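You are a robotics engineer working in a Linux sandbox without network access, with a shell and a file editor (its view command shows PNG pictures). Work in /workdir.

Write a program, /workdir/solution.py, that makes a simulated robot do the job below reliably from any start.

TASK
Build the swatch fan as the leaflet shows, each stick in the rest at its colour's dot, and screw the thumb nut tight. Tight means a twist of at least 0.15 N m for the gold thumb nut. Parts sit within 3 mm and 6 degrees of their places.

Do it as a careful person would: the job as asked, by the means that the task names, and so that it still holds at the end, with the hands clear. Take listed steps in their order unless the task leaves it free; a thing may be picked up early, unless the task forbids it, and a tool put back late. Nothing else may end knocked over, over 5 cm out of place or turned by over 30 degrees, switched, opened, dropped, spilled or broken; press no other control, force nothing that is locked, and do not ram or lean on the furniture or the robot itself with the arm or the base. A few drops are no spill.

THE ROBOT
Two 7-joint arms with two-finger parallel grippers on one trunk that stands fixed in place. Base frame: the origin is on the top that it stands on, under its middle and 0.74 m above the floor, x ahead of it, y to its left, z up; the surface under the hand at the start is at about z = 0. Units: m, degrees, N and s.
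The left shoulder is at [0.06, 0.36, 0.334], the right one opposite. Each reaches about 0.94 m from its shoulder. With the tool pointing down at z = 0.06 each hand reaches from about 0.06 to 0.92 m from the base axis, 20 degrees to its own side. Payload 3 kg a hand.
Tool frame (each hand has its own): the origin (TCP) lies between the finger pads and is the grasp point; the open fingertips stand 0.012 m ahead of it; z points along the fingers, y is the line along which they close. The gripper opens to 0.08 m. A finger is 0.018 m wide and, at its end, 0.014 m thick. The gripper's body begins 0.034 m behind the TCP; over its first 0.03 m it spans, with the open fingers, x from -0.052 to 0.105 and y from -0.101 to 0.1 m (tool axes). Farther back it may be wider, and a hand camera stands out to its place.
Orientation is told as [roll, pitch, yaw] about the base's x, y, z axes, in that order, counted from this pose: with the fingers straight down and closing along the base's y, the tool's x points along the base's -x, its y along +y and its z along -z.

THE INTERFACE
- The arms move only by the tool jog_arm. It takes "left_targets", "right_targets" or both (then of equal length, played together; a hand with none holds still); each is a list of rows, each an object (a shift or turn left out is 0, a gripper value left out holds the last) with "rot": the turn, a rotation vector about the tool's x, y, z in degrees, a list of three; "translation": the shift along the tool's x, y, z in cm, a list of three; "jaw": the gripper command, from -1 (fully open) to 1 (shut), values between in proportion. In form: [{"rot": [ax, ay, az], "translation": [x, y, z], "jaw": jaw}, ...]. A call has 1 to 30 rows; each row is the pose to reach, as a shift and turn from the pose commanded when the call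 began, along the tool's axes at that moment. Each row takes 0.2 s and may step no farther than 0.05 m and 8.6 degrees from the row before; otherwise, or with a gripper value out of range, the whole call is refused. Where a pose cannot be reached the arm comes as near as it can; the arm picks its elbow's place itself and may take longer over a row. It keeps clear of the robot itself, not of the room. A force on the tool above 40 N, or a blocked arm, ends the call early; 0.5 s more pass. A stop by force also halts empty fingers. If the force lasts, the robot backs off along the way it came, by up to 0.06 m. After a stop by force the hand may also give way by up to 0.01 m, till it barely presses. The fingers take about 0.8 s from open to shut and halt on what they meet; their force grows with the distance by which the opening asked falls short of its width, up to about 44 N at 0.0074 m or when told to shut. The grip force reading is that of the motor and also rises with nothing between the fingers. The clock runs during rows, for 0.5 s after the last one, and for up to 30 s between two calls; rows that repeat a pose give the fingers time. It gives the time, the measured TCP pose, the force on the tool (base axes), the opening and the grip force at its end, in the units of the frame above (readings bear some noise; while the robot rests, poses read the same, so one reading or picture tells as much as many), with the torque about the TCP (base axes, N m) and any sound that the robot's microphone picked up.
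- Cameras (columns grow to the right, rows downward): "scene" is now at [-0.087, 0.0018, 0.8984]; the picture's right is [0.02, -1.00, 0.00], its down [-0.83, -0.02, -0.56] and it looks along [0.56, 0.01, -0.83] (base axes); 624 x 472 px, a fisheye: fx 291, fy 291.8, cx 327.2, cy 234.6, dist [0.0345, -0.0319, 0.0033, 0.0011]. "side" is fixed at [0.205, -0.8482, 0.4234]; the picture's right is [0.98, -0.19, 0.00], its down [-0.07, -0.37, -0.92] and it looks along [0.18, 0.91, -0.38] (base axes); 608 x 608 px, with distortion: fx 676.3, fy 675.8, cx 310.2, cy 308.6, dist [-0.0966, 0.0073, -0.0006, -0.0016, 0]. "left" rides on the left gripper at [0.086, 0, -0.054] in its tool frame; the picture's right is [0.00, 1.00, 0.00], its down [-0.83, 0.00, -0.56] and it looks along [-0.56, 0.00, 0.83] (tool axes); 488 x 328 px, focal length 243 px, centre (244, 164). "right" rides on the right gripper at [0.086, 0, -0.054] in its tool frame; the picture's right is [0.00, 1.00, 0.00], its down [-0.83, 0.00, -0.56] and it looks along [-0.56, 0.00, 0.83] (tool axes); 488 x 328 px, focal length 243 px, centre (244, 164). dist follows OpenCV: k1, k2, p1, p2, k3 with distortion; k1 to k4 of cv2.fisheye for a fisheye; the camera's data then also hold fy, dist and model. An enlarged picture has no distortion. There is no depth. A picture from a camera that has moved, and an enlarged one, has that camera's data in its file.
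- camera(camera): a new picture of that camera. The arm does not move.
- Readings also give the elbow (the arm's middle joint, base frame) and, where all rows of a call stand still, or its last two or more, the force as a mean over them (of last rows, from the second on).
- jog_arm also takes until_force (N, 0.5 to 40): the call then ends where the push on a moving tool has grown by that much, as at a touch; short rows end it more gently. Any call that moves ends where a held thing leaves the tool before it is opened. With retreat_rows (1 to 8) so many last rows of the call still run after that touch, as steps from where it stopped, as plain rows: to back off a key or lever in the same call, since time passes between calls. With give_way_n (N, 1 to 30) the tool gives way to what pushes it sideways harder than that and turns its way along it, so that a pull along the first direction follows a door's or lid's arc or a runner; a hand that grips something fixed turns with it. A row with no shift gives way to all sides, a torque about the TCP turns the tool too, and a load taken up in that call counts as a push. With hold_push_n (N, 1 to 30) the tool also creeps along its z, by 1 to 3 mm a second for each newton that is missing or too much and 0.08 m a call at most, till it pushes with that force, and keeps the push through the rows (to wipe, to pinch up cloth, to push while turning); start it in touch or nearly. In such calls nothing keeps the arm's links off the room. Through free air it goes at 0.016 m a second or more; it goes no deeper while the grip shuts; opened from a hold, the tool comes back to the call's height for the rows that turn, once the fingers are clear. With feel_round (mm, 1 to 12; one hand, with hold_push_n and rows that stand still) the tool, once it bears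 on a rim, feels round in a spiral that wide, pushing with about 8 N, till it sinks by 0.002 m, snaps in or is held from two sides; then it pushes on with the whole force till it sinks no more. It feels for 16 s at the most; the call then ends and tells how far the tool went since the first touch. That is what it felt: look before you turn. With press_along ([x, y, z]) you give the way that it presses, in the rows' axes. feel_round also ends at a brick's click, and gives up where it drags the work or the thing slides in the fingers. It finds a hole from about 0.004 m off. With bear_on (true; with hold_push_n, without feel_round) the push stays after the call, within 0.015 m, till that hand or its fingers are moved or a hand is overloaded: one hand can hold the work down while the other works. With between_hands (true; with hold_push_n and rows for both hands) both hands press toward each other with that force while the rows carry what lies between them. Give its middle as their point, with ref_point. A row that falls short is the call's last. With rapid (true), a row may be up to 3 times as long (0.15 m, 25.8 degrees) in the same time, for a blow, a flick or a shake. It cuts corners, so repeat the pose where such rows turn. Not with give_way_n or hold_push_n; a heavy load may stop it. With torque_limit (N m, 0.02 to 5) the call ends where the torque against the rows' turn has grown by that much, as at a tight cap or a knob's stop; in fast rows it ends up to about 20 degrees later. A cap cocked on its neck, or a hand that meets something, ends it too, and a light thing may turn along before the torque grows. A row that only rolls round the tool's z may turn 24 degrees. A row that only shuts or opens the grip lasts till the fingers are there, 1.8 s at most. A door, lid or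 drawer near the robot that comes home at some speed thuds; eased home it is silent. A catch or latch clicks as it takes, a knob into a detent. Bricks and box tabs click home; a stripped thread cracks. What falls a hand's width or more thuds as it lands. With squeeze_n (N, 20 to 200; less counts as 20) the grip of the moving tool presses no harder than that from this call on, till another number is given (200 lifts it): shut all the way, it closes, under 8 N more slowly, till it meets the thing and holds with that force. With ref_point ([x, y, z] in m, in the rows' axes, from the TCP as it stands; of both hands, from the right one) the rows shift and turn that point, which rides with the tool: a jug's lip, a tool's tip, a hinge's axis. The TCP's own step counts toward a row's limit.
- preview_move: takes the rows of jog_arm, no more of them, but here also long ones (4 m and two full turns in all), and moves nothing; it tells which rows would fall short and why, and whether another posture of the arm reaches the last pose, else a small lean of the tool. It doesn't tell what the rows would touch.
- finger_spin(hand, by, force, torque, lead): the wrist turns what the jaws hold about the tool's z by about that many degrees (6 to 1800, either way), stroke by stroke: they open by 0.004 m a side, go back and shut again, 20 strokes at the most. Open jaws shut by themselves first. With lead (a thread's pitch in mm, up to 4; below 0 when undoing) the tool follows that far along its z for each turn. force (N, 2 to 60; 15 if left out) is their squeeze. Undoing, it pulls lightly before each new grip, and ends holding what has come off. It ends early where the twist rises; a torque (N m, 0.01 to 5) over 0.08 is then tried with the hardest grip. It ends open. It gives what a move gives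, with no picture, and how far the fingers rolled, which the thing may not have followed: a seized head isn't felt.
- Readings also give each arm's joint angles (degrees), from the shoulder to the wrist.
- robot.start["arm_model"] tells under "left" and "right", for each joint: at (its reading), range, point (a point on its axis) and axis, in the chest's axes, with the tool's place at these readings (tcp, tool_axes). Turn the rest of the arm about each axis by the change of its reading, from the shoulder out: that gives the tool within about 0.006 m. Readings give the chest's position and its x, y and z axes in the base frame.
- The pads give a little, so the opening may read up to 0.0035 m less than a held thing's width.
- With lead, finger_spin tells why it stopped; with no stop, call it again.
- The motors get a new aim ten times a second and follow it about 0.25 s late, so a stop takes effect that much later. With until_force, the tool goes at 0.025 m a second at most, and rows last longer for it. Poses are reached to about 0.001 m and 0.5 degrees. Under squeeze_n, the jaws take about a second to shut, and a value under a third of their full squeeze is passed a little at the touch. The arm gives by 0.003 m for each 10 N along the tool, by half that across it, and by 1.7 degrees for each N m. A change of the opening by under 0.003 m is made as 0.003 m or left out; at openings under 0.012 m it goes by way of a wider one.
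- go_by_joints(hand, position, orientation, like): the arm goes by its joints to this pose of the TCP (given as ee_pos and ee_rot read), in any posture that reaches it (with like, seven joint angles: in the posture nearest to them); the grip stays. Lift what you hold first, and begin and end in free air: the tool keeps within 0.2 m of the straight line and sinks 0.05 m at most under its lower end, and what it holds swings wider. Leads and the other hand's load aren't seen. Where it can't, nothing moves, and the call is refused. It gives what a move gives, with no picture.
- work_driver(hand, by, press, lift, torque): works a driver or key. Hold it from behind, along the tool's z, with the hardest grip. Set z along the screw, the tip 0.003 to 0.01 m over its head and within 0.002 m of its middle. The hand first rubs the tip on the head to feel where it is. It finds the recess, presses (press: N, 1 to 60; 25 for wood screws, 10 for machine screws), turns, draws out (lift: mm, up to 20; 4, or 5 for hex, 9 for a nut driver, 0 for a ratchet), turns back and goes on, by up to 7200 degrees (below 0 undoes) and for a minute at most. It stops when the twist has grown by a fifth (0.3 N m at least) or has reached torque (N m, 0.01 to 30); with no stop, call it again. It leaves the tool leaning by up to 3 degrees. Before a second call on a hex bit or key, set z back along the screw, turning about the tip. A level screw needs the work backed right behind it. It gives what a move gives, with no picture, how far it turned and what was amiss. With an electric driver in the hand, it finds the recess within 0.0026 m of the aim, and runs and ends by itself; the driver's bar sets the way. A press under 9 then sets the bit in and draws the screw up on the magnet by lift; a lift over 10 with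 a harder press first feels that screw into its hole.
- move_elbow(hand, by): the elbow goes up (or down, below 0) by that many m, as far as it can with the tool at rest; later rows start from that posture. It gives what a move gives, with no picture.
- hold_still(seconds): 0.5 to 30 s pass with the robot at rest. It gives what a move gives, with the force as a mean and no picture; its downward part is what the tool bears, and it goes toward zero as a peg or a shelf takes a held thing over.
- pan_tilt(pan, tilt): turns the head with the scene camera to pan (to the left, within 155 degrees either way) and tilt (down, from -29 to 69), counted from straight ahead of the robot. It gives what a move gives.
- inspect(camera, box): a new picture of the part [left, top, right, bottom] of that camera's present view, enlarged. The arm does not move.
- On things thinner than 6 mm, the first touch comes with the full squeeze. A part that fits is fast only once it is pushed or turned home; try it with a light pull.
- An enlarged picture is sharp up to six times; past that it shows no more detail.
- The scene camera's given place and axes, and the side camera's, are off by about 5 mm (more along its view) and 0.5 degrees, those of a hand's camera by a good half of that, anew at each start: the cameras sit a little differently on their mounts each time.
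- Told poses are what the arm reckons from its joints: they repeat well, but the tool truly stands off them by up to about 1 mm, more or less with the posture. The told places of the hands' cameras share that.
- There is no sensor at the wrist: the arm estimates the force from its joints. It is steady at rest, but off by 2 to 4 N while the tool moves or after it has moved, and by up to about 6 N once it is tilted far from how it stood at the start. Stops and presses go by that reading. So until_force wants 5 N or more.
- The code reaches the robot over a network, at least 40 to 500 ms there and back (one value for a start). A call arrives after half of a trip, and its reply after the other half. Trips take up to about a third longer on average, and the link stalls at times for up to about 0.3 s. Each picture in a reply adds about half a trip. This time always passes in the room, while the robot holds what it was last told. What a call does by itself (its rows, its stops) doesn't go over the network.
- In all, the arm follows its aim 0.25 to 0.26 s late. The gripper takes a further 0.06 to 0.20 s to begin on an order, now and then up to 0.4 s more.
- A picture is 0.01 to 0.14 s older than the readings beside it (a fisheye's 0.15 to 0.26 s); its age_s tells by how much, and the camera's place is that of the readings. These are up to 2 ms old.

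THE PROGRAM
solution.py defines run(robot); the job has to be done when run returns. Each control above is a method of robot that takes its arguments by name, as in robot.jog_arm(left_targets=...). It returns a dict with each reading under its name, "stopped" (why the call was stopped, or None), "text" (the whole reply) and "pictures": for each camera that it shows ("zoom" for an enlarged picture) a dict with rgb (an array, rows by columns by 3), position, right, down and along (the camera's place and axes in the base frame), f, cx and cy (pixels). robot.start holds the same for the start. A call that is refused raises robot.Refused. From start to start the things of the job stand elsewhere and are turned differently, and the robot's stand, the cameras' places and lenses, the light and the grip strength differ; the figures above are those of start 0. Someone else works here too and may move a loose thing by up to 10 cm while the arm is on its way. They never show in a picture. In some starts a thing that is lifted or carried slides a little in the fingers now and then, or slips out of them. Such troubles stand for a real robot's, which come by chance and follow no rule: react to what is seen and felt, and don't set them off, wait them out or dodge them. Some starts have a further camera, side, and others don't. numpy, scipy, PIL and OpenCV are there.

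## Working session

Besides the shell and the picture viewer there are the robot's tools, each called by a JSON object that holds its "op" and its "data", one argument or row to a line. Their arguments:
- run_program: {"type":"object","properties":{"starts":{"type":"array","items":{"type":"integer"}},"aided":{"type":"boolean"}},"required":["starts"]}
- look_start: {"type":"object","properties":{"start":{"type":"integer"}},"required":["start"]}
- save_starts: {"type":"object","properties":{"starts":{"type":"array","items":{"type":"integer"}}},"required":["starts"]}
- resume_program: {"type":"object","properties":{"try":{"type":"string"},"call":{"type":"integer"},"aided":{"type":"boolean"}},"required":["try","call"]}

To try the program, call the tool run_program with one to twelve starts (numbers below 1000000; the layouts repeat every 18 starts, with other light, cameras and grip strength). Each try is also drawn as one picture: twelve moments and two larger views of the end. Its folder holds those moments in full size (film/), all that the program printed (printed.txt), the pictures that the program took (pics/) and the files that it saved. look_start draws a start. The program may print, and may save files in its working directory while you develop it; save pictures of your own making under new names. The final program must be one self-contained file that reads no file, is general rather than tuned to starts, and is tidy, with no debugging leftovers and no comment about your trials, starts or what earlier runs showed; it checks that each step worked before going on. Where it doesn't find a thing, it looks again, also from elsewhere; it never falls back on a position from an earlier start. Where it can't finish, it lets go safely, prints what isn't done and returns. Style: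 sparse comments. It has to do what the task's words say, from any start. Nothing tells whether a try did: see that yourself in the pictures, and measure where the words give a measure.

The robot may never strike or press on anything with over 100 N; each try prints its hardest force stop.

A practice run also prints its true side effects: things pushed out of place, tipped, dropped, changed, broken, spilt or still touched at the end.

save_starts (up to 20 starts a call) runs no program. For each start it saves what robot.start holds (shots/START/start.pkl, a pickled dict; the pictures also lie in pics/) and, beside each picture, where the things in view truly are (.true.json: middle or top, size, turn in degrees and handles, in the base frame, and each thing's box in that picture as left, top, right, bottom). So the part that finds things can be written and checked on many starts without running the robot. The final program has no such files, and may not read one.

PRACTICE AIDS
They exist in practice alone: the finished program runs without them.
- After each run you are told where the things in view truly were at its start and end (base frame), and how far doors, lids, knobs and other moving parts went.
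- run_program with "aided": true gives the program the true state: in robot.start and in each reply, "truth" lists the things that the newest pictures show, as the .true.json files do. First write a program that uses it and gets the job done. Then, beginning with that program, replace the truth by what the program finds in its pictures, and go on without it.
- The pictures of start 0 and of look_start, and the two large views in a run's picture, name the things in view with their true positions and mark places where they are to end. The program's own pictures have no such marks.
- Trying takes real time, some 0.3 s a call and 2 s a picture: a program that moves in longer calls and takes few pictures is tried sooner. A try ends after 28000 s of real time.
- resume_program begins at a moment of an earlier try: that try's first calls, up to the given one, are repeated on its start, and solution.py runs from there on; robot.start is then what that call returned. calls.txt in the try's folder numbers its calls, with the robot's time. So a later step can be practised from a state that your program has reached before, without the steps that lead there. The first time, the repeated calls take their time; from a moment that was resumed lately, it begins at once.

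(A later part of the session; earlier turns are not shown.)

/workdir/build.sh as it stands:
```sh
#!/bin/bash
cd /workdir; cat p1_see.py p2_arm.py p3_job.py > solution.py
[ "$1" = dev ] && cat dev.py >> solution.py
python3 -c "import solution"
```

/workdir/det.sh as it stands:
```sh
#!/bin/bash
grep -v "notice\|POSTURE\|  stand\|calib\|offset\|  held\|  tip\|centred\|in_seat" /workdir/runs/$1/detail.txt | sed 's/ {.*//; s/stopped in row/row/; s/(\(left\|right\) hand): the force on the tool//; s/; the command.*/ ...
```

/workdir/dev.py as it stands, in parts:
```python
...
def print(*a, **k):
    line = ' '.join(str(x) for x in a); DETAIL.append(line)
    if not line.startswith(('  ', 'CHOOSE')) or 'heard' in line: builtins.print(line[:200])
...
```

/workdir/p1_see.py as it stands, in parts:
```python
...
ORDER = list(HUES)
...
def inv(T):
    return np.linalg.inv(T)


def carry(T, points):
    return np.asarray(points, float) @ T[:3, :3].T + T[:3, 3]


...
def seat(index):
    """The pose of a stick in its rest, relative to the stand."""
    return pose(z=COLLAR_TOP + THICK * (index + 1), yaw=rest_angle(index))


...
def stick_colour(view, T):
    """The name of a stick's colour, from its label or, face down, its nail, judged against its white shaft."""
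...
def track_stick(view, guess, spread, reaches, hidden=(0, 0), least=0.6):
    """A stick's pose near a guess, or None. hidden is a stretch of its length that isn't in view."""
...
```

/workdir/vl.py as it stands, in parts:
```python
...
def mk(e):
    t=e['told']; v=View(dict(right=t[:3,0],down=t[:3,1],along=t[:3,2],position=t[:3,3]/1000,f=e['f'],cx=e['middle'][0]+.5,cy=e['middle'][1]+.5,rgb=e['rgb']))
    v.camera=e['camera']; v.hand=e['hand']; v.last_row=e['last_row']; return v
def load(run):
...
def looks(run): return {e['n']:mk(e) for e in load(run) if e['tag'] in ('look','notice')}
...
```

```bash
cd /workdir && cat drops.py
```

```text
# ================================================================ dev: let go on purpose, to test the recovery
PER_STICK, PER_NUT = 1, 2
NDROP, RNG = Counter(), {}
def let_go(j, goal):
    rng = RNG.setdefault(0, np.random.default_rng(int(1e4 * abs(j.robot.start['left_ee_pos'][0] + j.robot.start['right_ee_pos'][1])) + 1))
    arm = j.holder; NDROP[j.load] += 1
    arm.rise(HOVER)
    goal = at_height(goal, HOVER); part = rng.uniform(0, 1)
    joints = arm.joints + (arm.chain.easiest(goal)[1] - arm.joints) * part
    T = at_height(arm.chain.forward(joints)[0], HOVER); T[0, 3] = min(T[0, 3], max(goal[0, 3], arm.pose[0, 3]))
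    arm.travel(T, joints)
    way = goal[:3, 3] - T[:3, 3]; way = way / (np.linalg.norm(way) + 1e-6) * min(np.linalg.norm(way), rng.uniform(0, 60))
    arm.jog(pose(*way) @ T, T[:3, :3].T @ way, np.zeros(3), 3, 2, {'jaw': 0})
    print('TEST DROP', j.load, 'call', SPY.n, round(part, 2), P(T @ j.held)[:4].round())
    arm.grip(0)
    raise Trouble('let go for the test')
_seat, _set = Job.seat_stick, Job.set_nut
def seat_stick(j, index):
    if NDROP[j.load] < PER_STICK: let_go(j, j.places['stand'] @ seat(index) @ j.hold)
    return _seat(j, index)
def set_nut(j):
    if NDROP['nut'] < PER_NUT: let_go(j, pose(*j.places['stand'][:2, 3], 100, j.plan_setting(j.holder)[1]))
    return _set(j)
Job.seat_stick, Job.set_nut = seat_stick, set_nut
trace(Job, 'turn_over', lambda r, j: print('turned over', SPY.n))
trace(Job, 'put_back', lambda r, j: print('put back', SPY.n))
```

```bash
cd /workdir && ./det.sh 052_start142 | sed -n 150,260p; ls runs/052_start142/film
```

```text
   stick 623 [277.41 234.26  20.41   8.56   0.24  -1.86]
   pinch 625 9.799999999999999 29.2
     heard: thud
TEST DROP red call 628 0.25 [265. 137. 111.  53.]
red stick: let go for the test
CHOOSE red view right 0
   stick 645 [241.36 137.74   7.47  36.07  -9.13 -12.97]
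   settled 645 [241.7  137.78   6.21  35.97 -10.25  -1.79] True
CHOOSE red right 0/50
   settled 648 [241.53 137.7    6.17  36.03 -10.25   0.17] True
   settled 650 [241.4  137.28   6.11  36.06 -10.25  -1.65] True
   pinch 653 9.799999999999999 29.2
CHOOSE red place 0
put back 659
CHOOSE red right 0
   stick 668 [277.32 234.05  22.25   8.54   1.72   0.55]
   stick 670 [277.79 234.03  20.72   8.5    0.61   0.4 ]
   stick 672 [277.44 233.87  20.24   8.51   0.28   0.43]
   pinch 674 9.799999999999999 29.3
CHOOSE nut left 330/0
   twist 699 0.05
  # 708 go_by_joints REFUSED it found no way there; nothing moved
   nut 713 [ 291.59 -374.16   22.89] in hand [  0.91   0.01 -91.7 ] 
   nut 715 [ 292.28 -374.61   21.49] in hand [  0.73  -0.04 -27.31] 
   nut 717 [ 291.32 -374.27   22.13] in hand [-0.75 -0.43 -0.33] 
   pinch 719 23.900000000000002 28.9
     heard: thud
TEST DROP nut call 722 0.03 [ 291. -368.  114.    1.]
nut: let go for the test
   strokes left 2.0 (np.float64(-15.202034016410138), 200)
   strokes right 2.0 (np.float64(214.29698261512237), 200)
CHOOSE strokes left
   twist 726 0.0
   nut on post 734 None
CHOOSE nut left 180/0
   twist 745 -0.01
  # 750 go_by_joints REFUSED it found no way there; nothing moved
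   nut 755 [ 291.88 -367.31   22.06] in hand [ -0.68   0.93 -92.71] 
   nut 757 [ 291.34 -367.26   21.13] in hand [  0.47  -0.53 -27.24] 
   nut 759 [ 293.02 -367.35   22.48] in hand [-1.25 -0.54  0.14] 
   pinch 761 24.1 29.0
CHOOSE nut place 0
put back 768
   strokes left 2.0 (np.float64(-15.810025467365435), 200)
   strokes right 2.0 (np.float64(214.2327165493923), 200)
CHOOSE strokes right
   twist 772 0.06
   nut on post 784 None
CHOOSE nut left 150/0
   twist 785 -0.03
   nut 796 [ 308.91 -250.52   23.3 ] in hand [ -1.46   0.46 -91.23] 
   nut 798 [ 307.83 -249.91   21.15] in hand [  1.48  -0.39 -27.9 ] 
   nut 800 [ 309.55 -250.81   22.59] in hand [-2.04 -0.34  0.47] 
   pinch 802 23.8 28.7
TEST DROP nut call 806 0.63 [ 288. -105.  116.  131.]
nut: let go for the test
   strokes left 2.0 (np.float64(-15.762139157254595), 200)
   strokes right 2.0 (np.float64(213.87714153990686), 200)
CHOOSE strokes left
   twist 810 0.0
   nut on post 816 None
CHOOSE nut left -70.0/40
   twist 827 0.0
   nut 835 [ 250.83 -137.72   25.6 ] in hand [ 55.83  -1.67 -69.04] OVER
   nut 837 [ 250.69 -137.51   27.04] in hand [  1.87  -0.19 -32.34] OVER
nut: the nut lies too near another thing for this hold
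   strokes left 2.0 (np.float64(-16.127930938004454), 200)
   strokes right 2.0 (np.float64(213.84397497239402), 200)
CHOOSE strokes right
   twist 839 -0.13
   nut on post 852 None
CHOOSE nut left 160/0
   twist 853 -0.01
   nut 864 [ 251.58 -137.64   28.35] in hand [ -1.38  -0.23 -86.63] OVER
   nut 866 [ 250.99 -137.51   27.32] in hand [  0.53  -0.44 -27.19] OVER
   nut 868 [ 252.52 -137.77   28.02] in hand [-0.91 -0.63 -0.11] OVER
   pinch 870 24.0 29.6
turned over 896
CHOOSE nut place 1
put back 903
   strokes left 2.0 (np.float64(-15.840232633114596), 200)
   strokes right 2.0 (np.float64(213.64066011570475), 200)
CHOOSE strokes right
   twist 908 0.0
   nut on post 915 None
CHOOSE nut right 10/0
   twist 916 0.0
   nut 921 [332.23 242.91  21.18] in hand [  0.45  -0.02 -94.09] 
   nut 923 [331.68 242.7   22.15] in hand [ -0.44  -0.33 -25.42] 
   nut 925 [332.07 242.46  21.91] in hand [ 0.72 -0.58 -1.86] 
   pinch 927 24.0 28.8
  # 942 jog_arm right 1757.0 [0.2618, -0.0107, 0.0659] [0.0, 0.2, 0.1]  F [1.8, -0.7, 1.1] 0.0238 29.2 row 17  changed by as much as was asked
   twist 944 0.02
   strokes left 2.0 (np.float64(-15.741152621307151), 200)
   strokes right 2.0 (np.float64(213.75046335028975), 200)
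CHOOSE strokes left
   twist 946 0.04
   nut on post 957 [ 1.16  0.21 63.71]
   twist 962 -0.01
   nut on post 964 [-0.9  -0.72 63.9 ]
  # 967 jog_arm left 1812.8 [0.2625, -0.0109, 0.0652] [-0.1, 0.1, 145.8]  F [1.7, -1.4, 0.2] 0.0238 29.5 row 25 (left hand): the torque grew by the amount asked
   twist 968 -0.01
   nut on post 970 [-0.92 -0.24 63.15]
   twist 974 0.01
   nut on post 976 [-1.01 -0.2  62.92]
   twist 980 -0.02
   nut on post 982 [-0.9  -0.26 62.25]
   twist 986 -0.03
   nut on post 988 [-1.22 -0.21 61.65]
   twist 992 0.0
   nut on post 994 [-1.37 -0.15 61.  ]
00_0s.png
01_48s.png
02_95s.png
03_198s.png
04_308s.png
05_478s.png
06_657s.png
07_808s.png
08_999s.png
09_1366s.png
10_1686s.png
11_2029s.png
```

View /workdir/runs/052_start142/film.png

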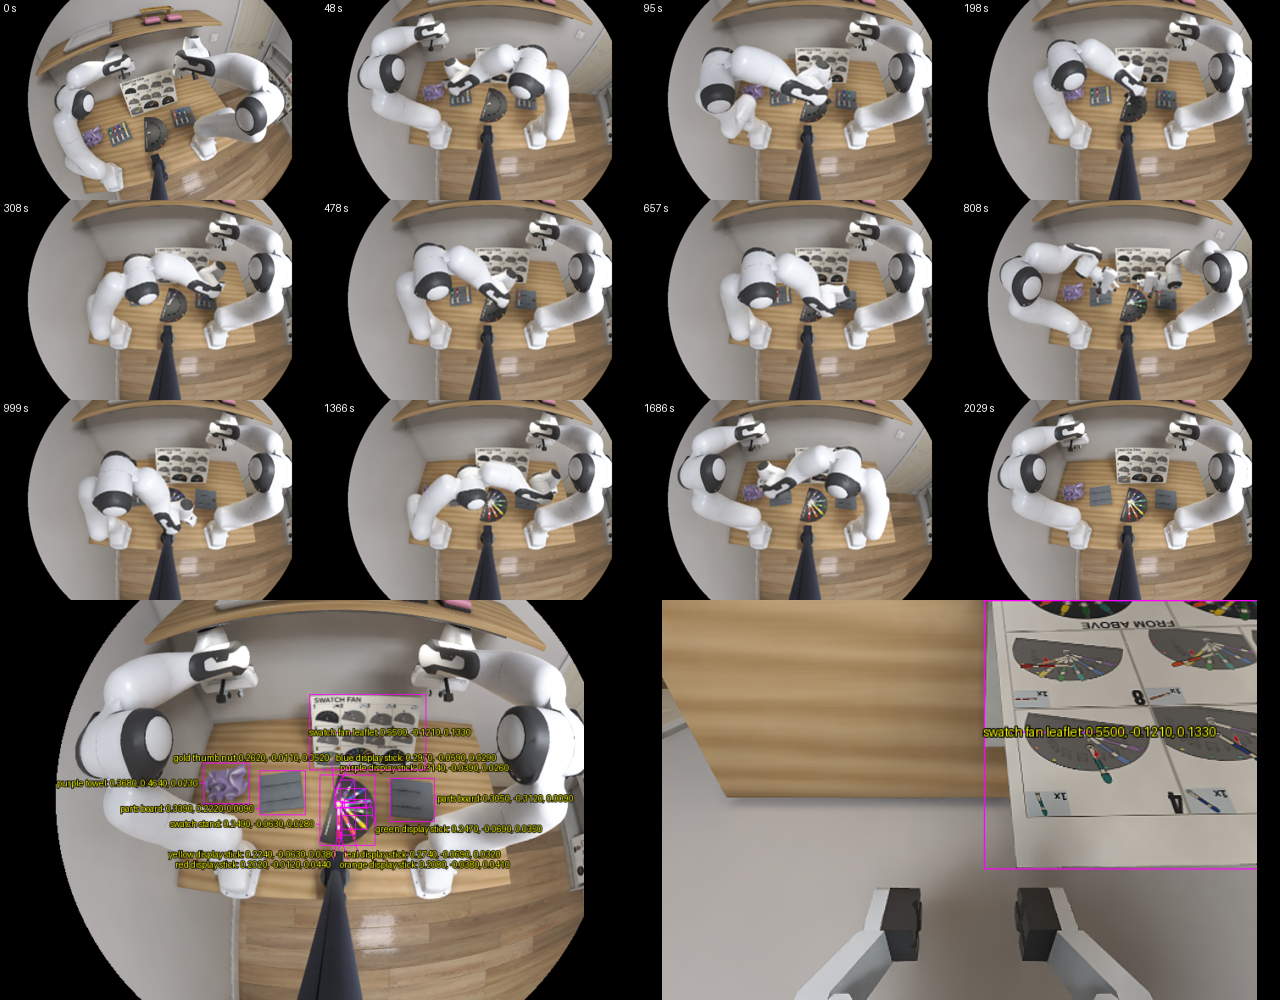

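```bash
cd /workdir && cat vl.py; ./build.sh; cat > an60.py <<'E'
from vl import *
import sys
L = looks('052_start142') if 'looks' in globals() else None
print(len(L), [l['n'] for l in L][-60:])
E
python3 an60.py; tail -5 runs/052_start142/printed.txt
```

```text
import pickle,numpy as np
from solution import *
def mk(e):
    t=e['told']; v=View(dict(right=t[:3,0],down=t[:3,1],along=t[:3,2],position=t[:3,3]/1000,f=e['f'],cx=e['middle'][0]+.5,cy=e['middle'][1]+.5,rgb=e['rgb']))
    v.camera=e['camera']; v.hand=e['hand']; v.last_row=e['last_row']; return v
def load(run):
    L=pickle.load(open(f'runs/{run}/log.pkl','rb')); ims={}
    for e in L:
        if e['rgb'] is not None:
            if e['rgb'].ndim<3: e['rgb']=cv2.imdecode(e['rgb'],1)
            ims[e['n']]=e['rgb']
    for e in L:
        if e['rgb'] is None: e['rgb']=ims[max(n for n in ims if n<=e['n'])]
    return L
def looks(run): return {e['n']:mk(e) for e in load(run) if e['tag'] in ('look','notice')}
def draw(v,model,T,reach=1,scale=2):
    im=cv2.resize(v.rgb.astype(np.uint8),None,fx=scale,fy=scale).copy(); t=Trace(v,model,T,reach); ok=t.matched(T,.5)
    for p,q,o in zip(v.project(carry(T,t.points)),t.found,ok):
        cv2.circle(im,tuple(int(x) for x in (p+.5)*scale),2,(0,255,0) if o else (255,0,0),-1)
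    return im[...,::-1]
np.set_printoptions(precision=2,suppress=True,linewidth=170)
nut: the nut lies too near another thing for this hold
turned over 896
put back 903
The fan is built and the nut is tight.
END t 2029.3 calls 1081Traceback (most recent call last):
  File "/workdir/an60.py", line 4, in <module>
    print(len(L), [l['n'] for l in L][-60:])
                   ~^^^^^
TypeError: 'int' object is not subscriptable
```

```bash
cd /workdir && cat > an60.py <<'E'
from vl import *
L = looks('052_start142'); ns=sorted(L)
print([n for n in ns if n>500])
def im(n):
    a=cv2.resize(L[n].rgb.astype(np.uint8)[...,::-1],(600,403)).copy(); cv2.putText(a,str(n),(5,25),0,.8,(0,255,255),2); return a
import sys
sel=[int(a) for a in sys.argv[1:]]
if sel:
    while len(sel)%3: sel.append(sel[-1])
    cv2.imwrite('a.png',np.vstack([np.hstack([im(n) for n in sel[i:i+3]]) for i in range(0,len(sel),3)]))
E
python3 an60.py
```

```text
[502, 505, 507, 509, 513, 518, 520, 522, 524, 539, 540, 541, 542, 546, 554, 557, 559, 572, 576, 578, 580, 583, 587, 589, 590, 593, 596, 599, 601, 603, 607, 617, 619, 621, 623, 637, 638, 639, 640, 645, 648, 650, 663, 668, 670, 672, 675, 680, 682, 683, 686, 689, 691, 693, 697, 710, 712, 713, 715, 717, 730, 732, 734, 741, 742, 743, 744, 752, 754, 755, 757, 759, 771, 780, 782, 784, 795, 796, 798, 800, 812, 814, 816, 823, 824, 825, 826, 832, 834, 835, 837, 848, 850, 852, 863, 864, 866, 868, 907, 911, 913, 915, 920, 921, 923, 925, 928, 932, 934, 935, 938, 941, 943, 953, 955, 957, 964, 970, 976, 982, 988, 994, 1000, 1006, 1012, 1018, 1064, 1075, 1078]
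```

```bash
cd /workdir && python3 an60.py 513 607 697 771 907 1078
```

```text
[502, 505, 507, 509, 513, 518, 520, 522, 524, 539, 540, 541, 542, 546, 554, 557, 559, 572, 576, 578, 580, 583, 587, 589, 590, 593, 596, 599, 601, 603, 607, 617, 619, 621, 623, 637, 638, 639, 640, 645, 648, 650, 663, 668, 670, 672, 675, 680, 682, 683, 686, 689, 691, 693, 697, 710, 712, 713, 715, 717, 730, 732, 734, 741, 742, 743, 744, 752, 754, 755, 757, 759, 771, 780, 782, 784, 795, 796, 798, 800, 812, 814, 816, 823, 824, 825, 826, 832, 834, 835, 837, 848, 850, 852, 863, 864, 866, 868, 907, 911, 913, 915, 920, 921, 923, 925, 928, 932, 934, 935, 938, 941, 943, 953, 955, 957, 964, 970, 976, 982, 988, 994, 1000, 1006, 1012, 1018, 1064, 1075, 1078]
```

View /workdir/a.png

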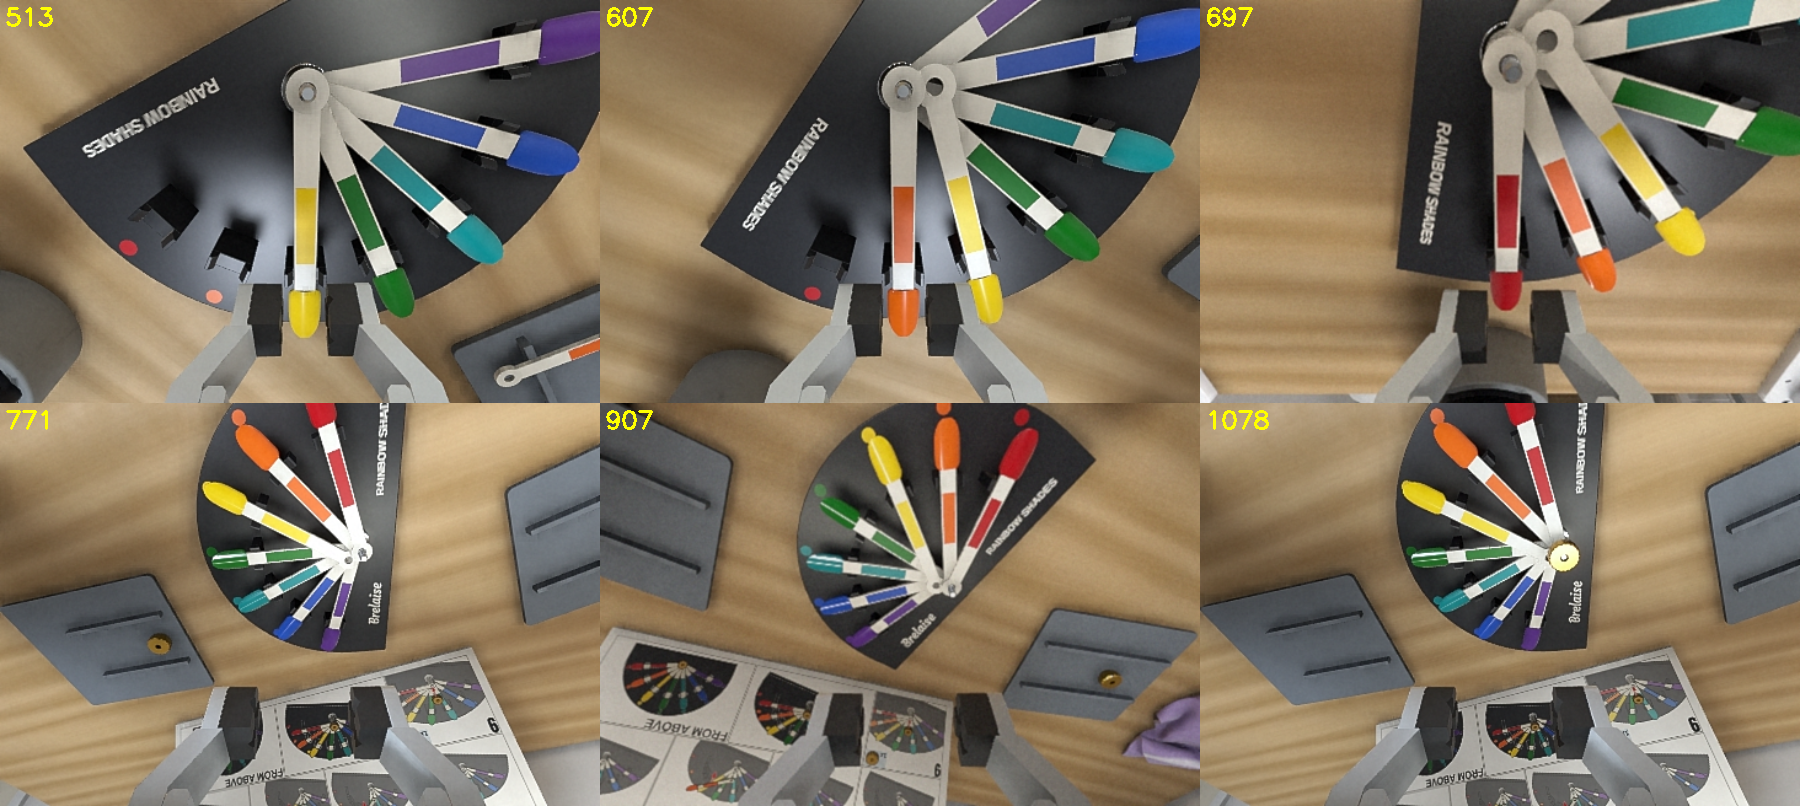

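```bash
cd /workdir && python3 an60.py 539 546 554 572 587 589; grep -n "  stand" runs/052_start142/detail.txt | sed -n 25,50p
```

```text
[502, 505, 507, 509, 513, 518, 520, 522, 524, 539, 540, 541, 542, 546, 554, 557, 559, 572, 576, 578, 580, 583, 587, 589, 590, 593, 596, 599, 601, 603, 607, 617, 619, 621, 623, 637, 638, 639, 640, 645, 648, 650, 663, 668, 670, 672, 675, 680, 682, 683, 686, 689, 691, 693, 697, 710, 712, 713, 715, 717, 730, 732, 734, 741, 742, 743, 744, 752, 754, 755, 757, 759, 771, 780, 782, 784, 795, 796, 798, 800, 812, 814, 816, 823, 824, 825, 826, 832, 834, 835, 837, 848, 850, 852, 863, 864, 866, 868, 907, 911, 913, 915, 920, 921, 923, 925, 928, 932, 934, 935, 938, 941, 943, 953, 955, 957, 964, 970, 976, 982, 988, 994, 1000, 1006, 1012, 1018, 1064, 1075, 1078]
265:   stand 589 [ 263.32  -11.27   -0.17 -104.39]
297:   stand 663 [ 263.03  -10.71    0.38 -104.46]
305:   stand 680 [ 262.45   -9.43   -0.11 -104.39]
307:   stand 682 [ 262.51   -9.49   -0.38 -104.44]
330:   stand 730 [ 262.59  -11.76    0.29 -104.33]
345:   stand 771 [ 262.27  -11.9     0.74 -104.28]
350:   stand 780 [ 263.15  -10.56   -0.1  -104.05]
364:   stand 812 [ 262.62  -11.63    0.42 -104.28]
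379:   stand 848 [ 263.44  -10.5     0.17 -104.03]
390:   stand 907 [ 263.18  -11.35    0.49 -104.3 ]
395:   stand 911 [ 263.6    -9.46    0.64 -106.49]
404:   stand 932 [ 263.35  -10.62   -0.11 -104.39]
417:   stand 953 [ 261.97  -11.52    0.6  -104.15]
455:   stand 1078 [ 261.2   -11.38    0.87 -103.98]
```

View /workdir/a.png

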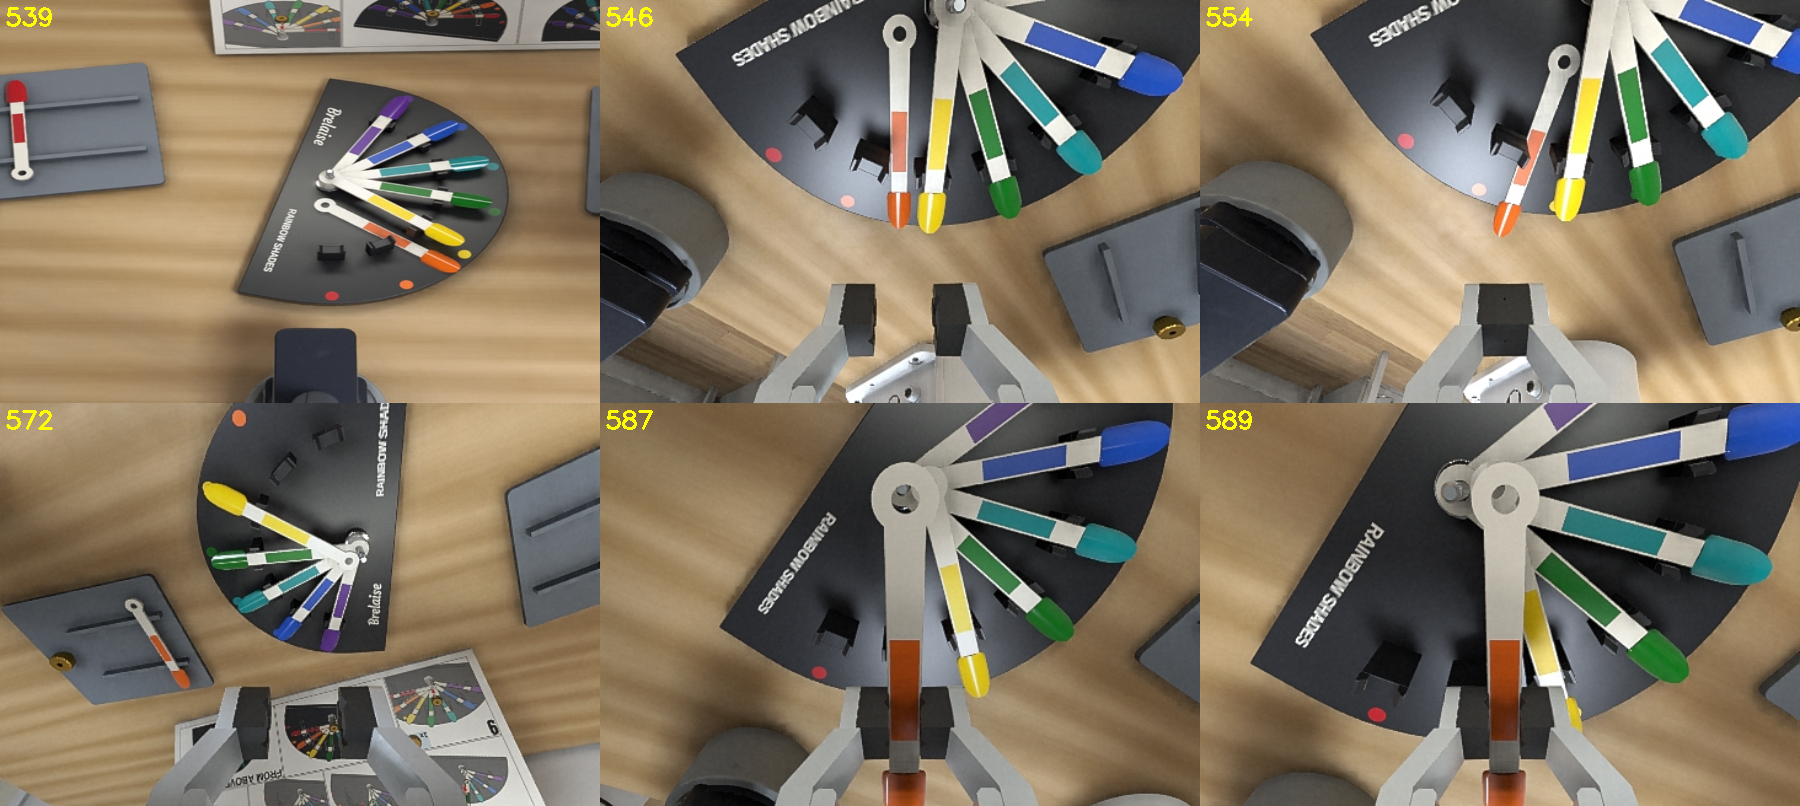

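```bash
cd /workdir && ./det.sh 052_start143 | grep -v "   stick\|settled\|strokes \|twist" | tail -90
```

```text
nut: let go for the test
   nut on post 1121 None
CHOOSE nut left 210/0
   nut 1138 [245.01 -69.66  25.81] in hand [ -0.38   3.58 -89.07] 
   nut 1140 [245.39 -69.41  26.56] in hand [  0.22   0.1  -25.28] 
nut: the nut lies too near another thing for this hold
   nut on post 1149 None
CHOOSE nut left -70.0/55
   nut 1156 [245.56 -69.35  29.51] in hand [ 67.6    0.31 -52.21] 
   nut 1158 [245.49 -69.34  29.18] in hand [  5.6   -0.23 -34.26] 
   nut 1160 [245.06 -69.23  27.12] in hand [  6.78   0.28 -10.21] 
   pinch 1162 23.599999999999998 33.9
CHOOSE nut place 3
put back 1169
CHOOSE orange view left 180
CHOOSE orange left 0/112
orange stick: the fingers did not close on the orange
CHOOSE orange view right 0
CHOOSE orange left 0/86
  # 1222 go_by_joints REFUSED it found no way there; nothing moved
  # SHORT 1223 left [ 134.36  -96.23  115.   -115.59   22.18    0.  ] [ 145.77  -93.68  124.7  -109.7    21.3     1.4 ] [ 64.   15.6  18.6 130.8 -19.2  54.8 -13.2]
orange stick: the left arm did not get to its goal
CHOOSE orange view left 0
CHOOSE orange left 0/70
   pinch 1234 10.200000000000001 33.9
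CHOOSE orange place 1
put back 1241
CHOOSE orange left 12
   pinch 1256 10.200000000000001 33.7
orange stick: the post is not where it was
CHOOSE orange place 4
put back 1272
CHOOSE orange left 22
   pinch 1281 10.200000000000001 34.2
orange stick: the post is not where it was
CHOOSE orange place 2
  # 1295 jog_arm left 2673.8 [0.3197, 0.2044, 0.0335] [0.0, 22.1, -11.1]  F [1.5, 0.0, -1.8] 0.0102 33.8 row 15  changed by as much as was asked
put back 1297
CHOOSE orange right 0
  # 1309 jog_arm right 2700.3 [0.3197, 0.2051, 0.0338] [0.1, -0.1, -11.0]  F [-1.2, 1.5, 1.1] 0.0201 0.1 row 12  changed by as much as was asked
   pinch 1312 9.9 33.6
orange stick: the post is not where it was
CHOOSE orange place 3
  # 1328 jog_arm right 2740.3 [0.3284, 0.2465, 0.0302] [0.1, 0.0, -12.7]  F [-2.2, -0.1, 0.9] 0.0099 34.3 row 15  changed by as much as was asked
put back 1330
CHOOSE orange left 30
   pinch 1345 10.200000000000001 34.3
orange stick: the post is not where it was
CHOOSE orange place 0
put back 1362
CHOOSE orange right 0
   pinch 1377 10.200000000000001 33.8
orange stick: the post is not where it was
CHOOSE orange place 1
  # 1393 jog_arm right 2868.0 [0.3194, 0.2051, 0.0341] [-0.1, -0.1, -11.5]  F [-0.4, 0.4, 0.9] 0.0102 34.2 row 13  changed by as much as was asked
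put back 1395
CHOOSE orange left 22
orange stick: the orange stick does not lie face up on the rails
CHOOSE orange view right 0
CHOOSE orange right 0/50
   pinch 1420 9.9 33.8
CHOOSE orange place 2
put back 1427
CHOOSE orange right 0
   pinch 1442 10.200000000000001 34.3
orange stick: the post is not where it was
CHOOSE orange place 0
put back 1460
CHOOSE orange left 30
   pinch 1476 10.200000000000001 34.5
orange stick: the post is not where it was
CHOOSE orange place 6
put back 1492
CHOOSE orange right 12
   pinch 1507 10.200000000000001 33.6
orange stick: the post is not where it was
CHOOSE orange place 3
put back 1526
CHOOSE orange left 22
   pinch 1543 10.200000000000001 33.9
orange stick: the post is not where it was
CHOOSE orange place 5
put back 1560
CHOOSE orange left 0
   pinch 1569 9.9 34.2
orange stick: the post is not where it was
Not done: the orange stick is not in place, nor what comes after it.
CHOOSE orange place 1
put back 1585
END t 3247.6 calls 1589
```

```bash
cd /workdir && cat > show.py <<'E'
from vl import *
import sys
L = looks(sys.argv[1]); ns=sorted(L)
def im(n):
    n=min(ns,key=lambda k:abs(k-n))
    a=cv2.resize(L[n].rgb.astype(np.uint8)[...,::-1],(600,403)).copy(); cv2.putText(a,str(n),(5,25),0,.8,(0,255,255),2); return a
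sel=[int(a) for a in sys.argv[2:]]
if sel:
    while len(sel)%3: sel.append(sel[-1])
    cv2.imwrite('a.png',np.vstack([np.hstack([im(n) for n in sel[i:i+3]]) for i in range(0,len(sel),3)]))
else: print(ns)
E
python3 show.py 052_start143 1117 1138 1160 1172 1245 1264; grep -n "tip" runs/052_start143/detail.txt | tail -5
```

```text
579:   tip 1451 [-1.2 -1.   0. ] 0.19
593:   tip 1484 [-0.2  1.8  0. ] 0.26
608:   tip 1516 [-1.2  1.   0. ] 0.22
622:   tip 1552 [-1.7 -0.1  0. ] 0.19
636:   tip 1577 [-2.  -0.7  0. ] 0.19
```

View /workdir/a.png

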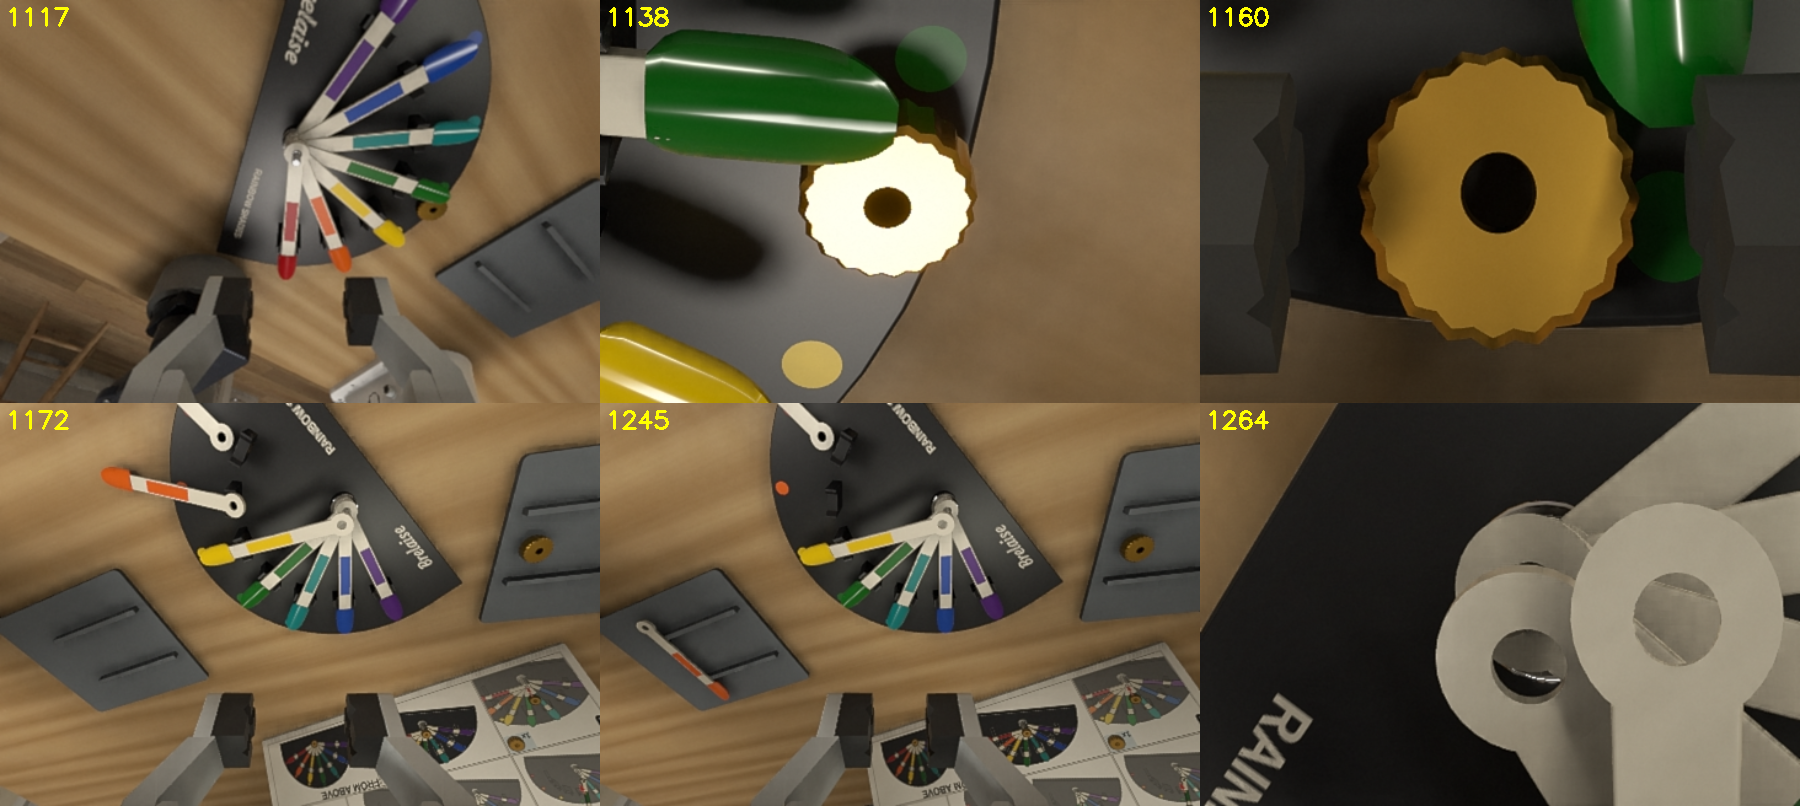

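```bash
cd /workdir
cat > an61.py <<'E'
from vl import *
import glob,sys
from multiprocessing import Pool
def f(run):
    out=[]
    for e in load(run):
        if e['tag']=='stand' and e['seated']>0 and e['hand'][2,3]>160:
            v=mk(e); S=e['T']
            for i in range(e['seated']):
                top=i==e['seated']-1
                T=track_stick(v,S@seat(i),(3,3,0,4,0,0),(6,3,2,1),(0,0) if top else (-10,30),least=0.5)
                d=None if T is None else (carry(inv(S@seat(i))@T,[[0,0,0],[88,0,0]])-[[0,0,0],[88,0,0]])[:,:2].ravel()
                out.append((run,e['n'],e['seated'],i,round(e['hand'][2,3]),stick_colour(v,S@seat(i))==ORDER[i],d))
    return out
runs=[r[5:] for g in sys.argv[1:] for r in sorted(glob.glob('runs/'+g))]
with Pool(6) as p: R=sum(p.map(f,runs),[])
pickle.dump(R,open('e.pkl','wb'))
ok=[r for r in R if r[5]]
print(len(R),len(ok),'tracked',sum(r[6] is not None for r in ok))
D=np.array([r[6] for r in ok if r[6] is not None]); print(np.percentile(np.abs(D),[50,90,99,100],axis=0))
for r in ok:
    if r[6] is None or np.abs(r[6]).max()>2.5: print(r)
E
nproc; python3 an61.py '051_*' '043_*' '040_*' | head -90
```

```text
2
1093 1093 tracked 1083
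[[0.28 0.36 0.28 0.61]
 [0.69 0.9  0.69 1.31]
 [1.28 1.38 1.27 2.  ]
 [1.92 2.1  1.92 3.16]]
('051_start128', 354, 7, 6, 170, True, None)
('051_start128', 451, 7, 6, 215, True, None)
('051_start137', 324, 7, 6, 171, True, None)
('043_start117', 325, 7, 6, 171, True, None)
('043_start118', 424, 7, 6, 215, True, None)
('043_start120', 302, 7, 6, 170, True, None)
('043_start120', 317, 7, 6, 170, True, None)
('043_start125', 290, 7, 5, 170, True, array([0.55, 1.35, 0.53, 3.16]))
('043_start125', 312, 7, 6, 170, True, None)
('040_start112', 308, 7, 6, 171, True, None)
('040_start112', 323, 7, 6, 170, True, None)
```

```bash
cd /workdir && cat > an62.py <<'E'
from vl import *
for run,lo in (('052_start142',560),('052_start143',1165)):
  for e in load(run):
    if e['tag']=='stand' and e['seated']>4 and e['hand'][2,3]>160 and e['n']>lo and e['n']<1300:
        v=mk(e); S=e['T']; i=4
        for hid in ((0,0),(-10,30)):
            T=track_stick(v,S@seat(i),(3,3,0,4,0,0),(6,3,2,1),hid,least=0.6)
            d=None if T is None else (carry(inv(S@seat(i))@T,[[0,0,0],[88,0,0]])-[[0,0,0],[88,0,0]])[:,:2].ravel()
            print(run,e['n'],hid,d)
E
python3 an62.py
```

```text
052_start142 572 (0, 0) None
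052_start142 572 (-10, 30) [ 4.09  9.38  3.53 -0.53]
052_start142 663 (0, 0) None
052_start142 663 (-10, 30) None
052_start142 730 (0, 0) None
052_start142 730 (-10, 30) [ 4.71 10.31  4.03 -0.67]
052_start142 771 (0, 0) None
052_start142 771 (-10, 30) [ 4.48  9.58  3.91 -0.47]
052_start142 780 (0, 0) None
052_start142 780 (-10, 30) None
052_start142 812 (0, 0) None
052_start142 812 (-10, 30) [ 4.73 10.51  4.02 -0.58]
052_start142 848 (0, 0) None
052_start142 848 (-10, 30) None
052_start142 907 (0, 0) None
052_start142 907 (-10, 30) [ 4.13  8.69  3.67 -0.3 ]
052_start142 911 (0, 0) None
052_start142 911 (-10, 30) None
052_start142 932 (0, 0) None
052_start142 932 (-10, 30) [ 4.7   9.47  4.17 -0.17]
052_start142 953 (0, 0) None
052_start142 953 (-10, 30) [ 4.52  9.4   3.99 -0.26]
052_start142 1078 (0, 0) None
052_start142 1078 (-10, 30) [ 4.46  8.38  4.04 -0.19]
052_start143 1172 (0, 0) None
052_start143 1172 (-10, 30) None
052_start143 1174 (0, 0) None
052_start143 1174 (-10, 30) [ 4.61 -3.54  4.52  0.51]
052_start143 1176 (0, 0) None
052_start143 1176 (-10, 30) None
052_start143 1180 (0, 0) None
052_start143 1180 (-10, 30) [-0.45  5.32 -0.56  0.91]
052_start143 1245 (0, 0) None
052_start143 1245 (-10, 30) [4.24 7.68 3.96 0.59]
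```

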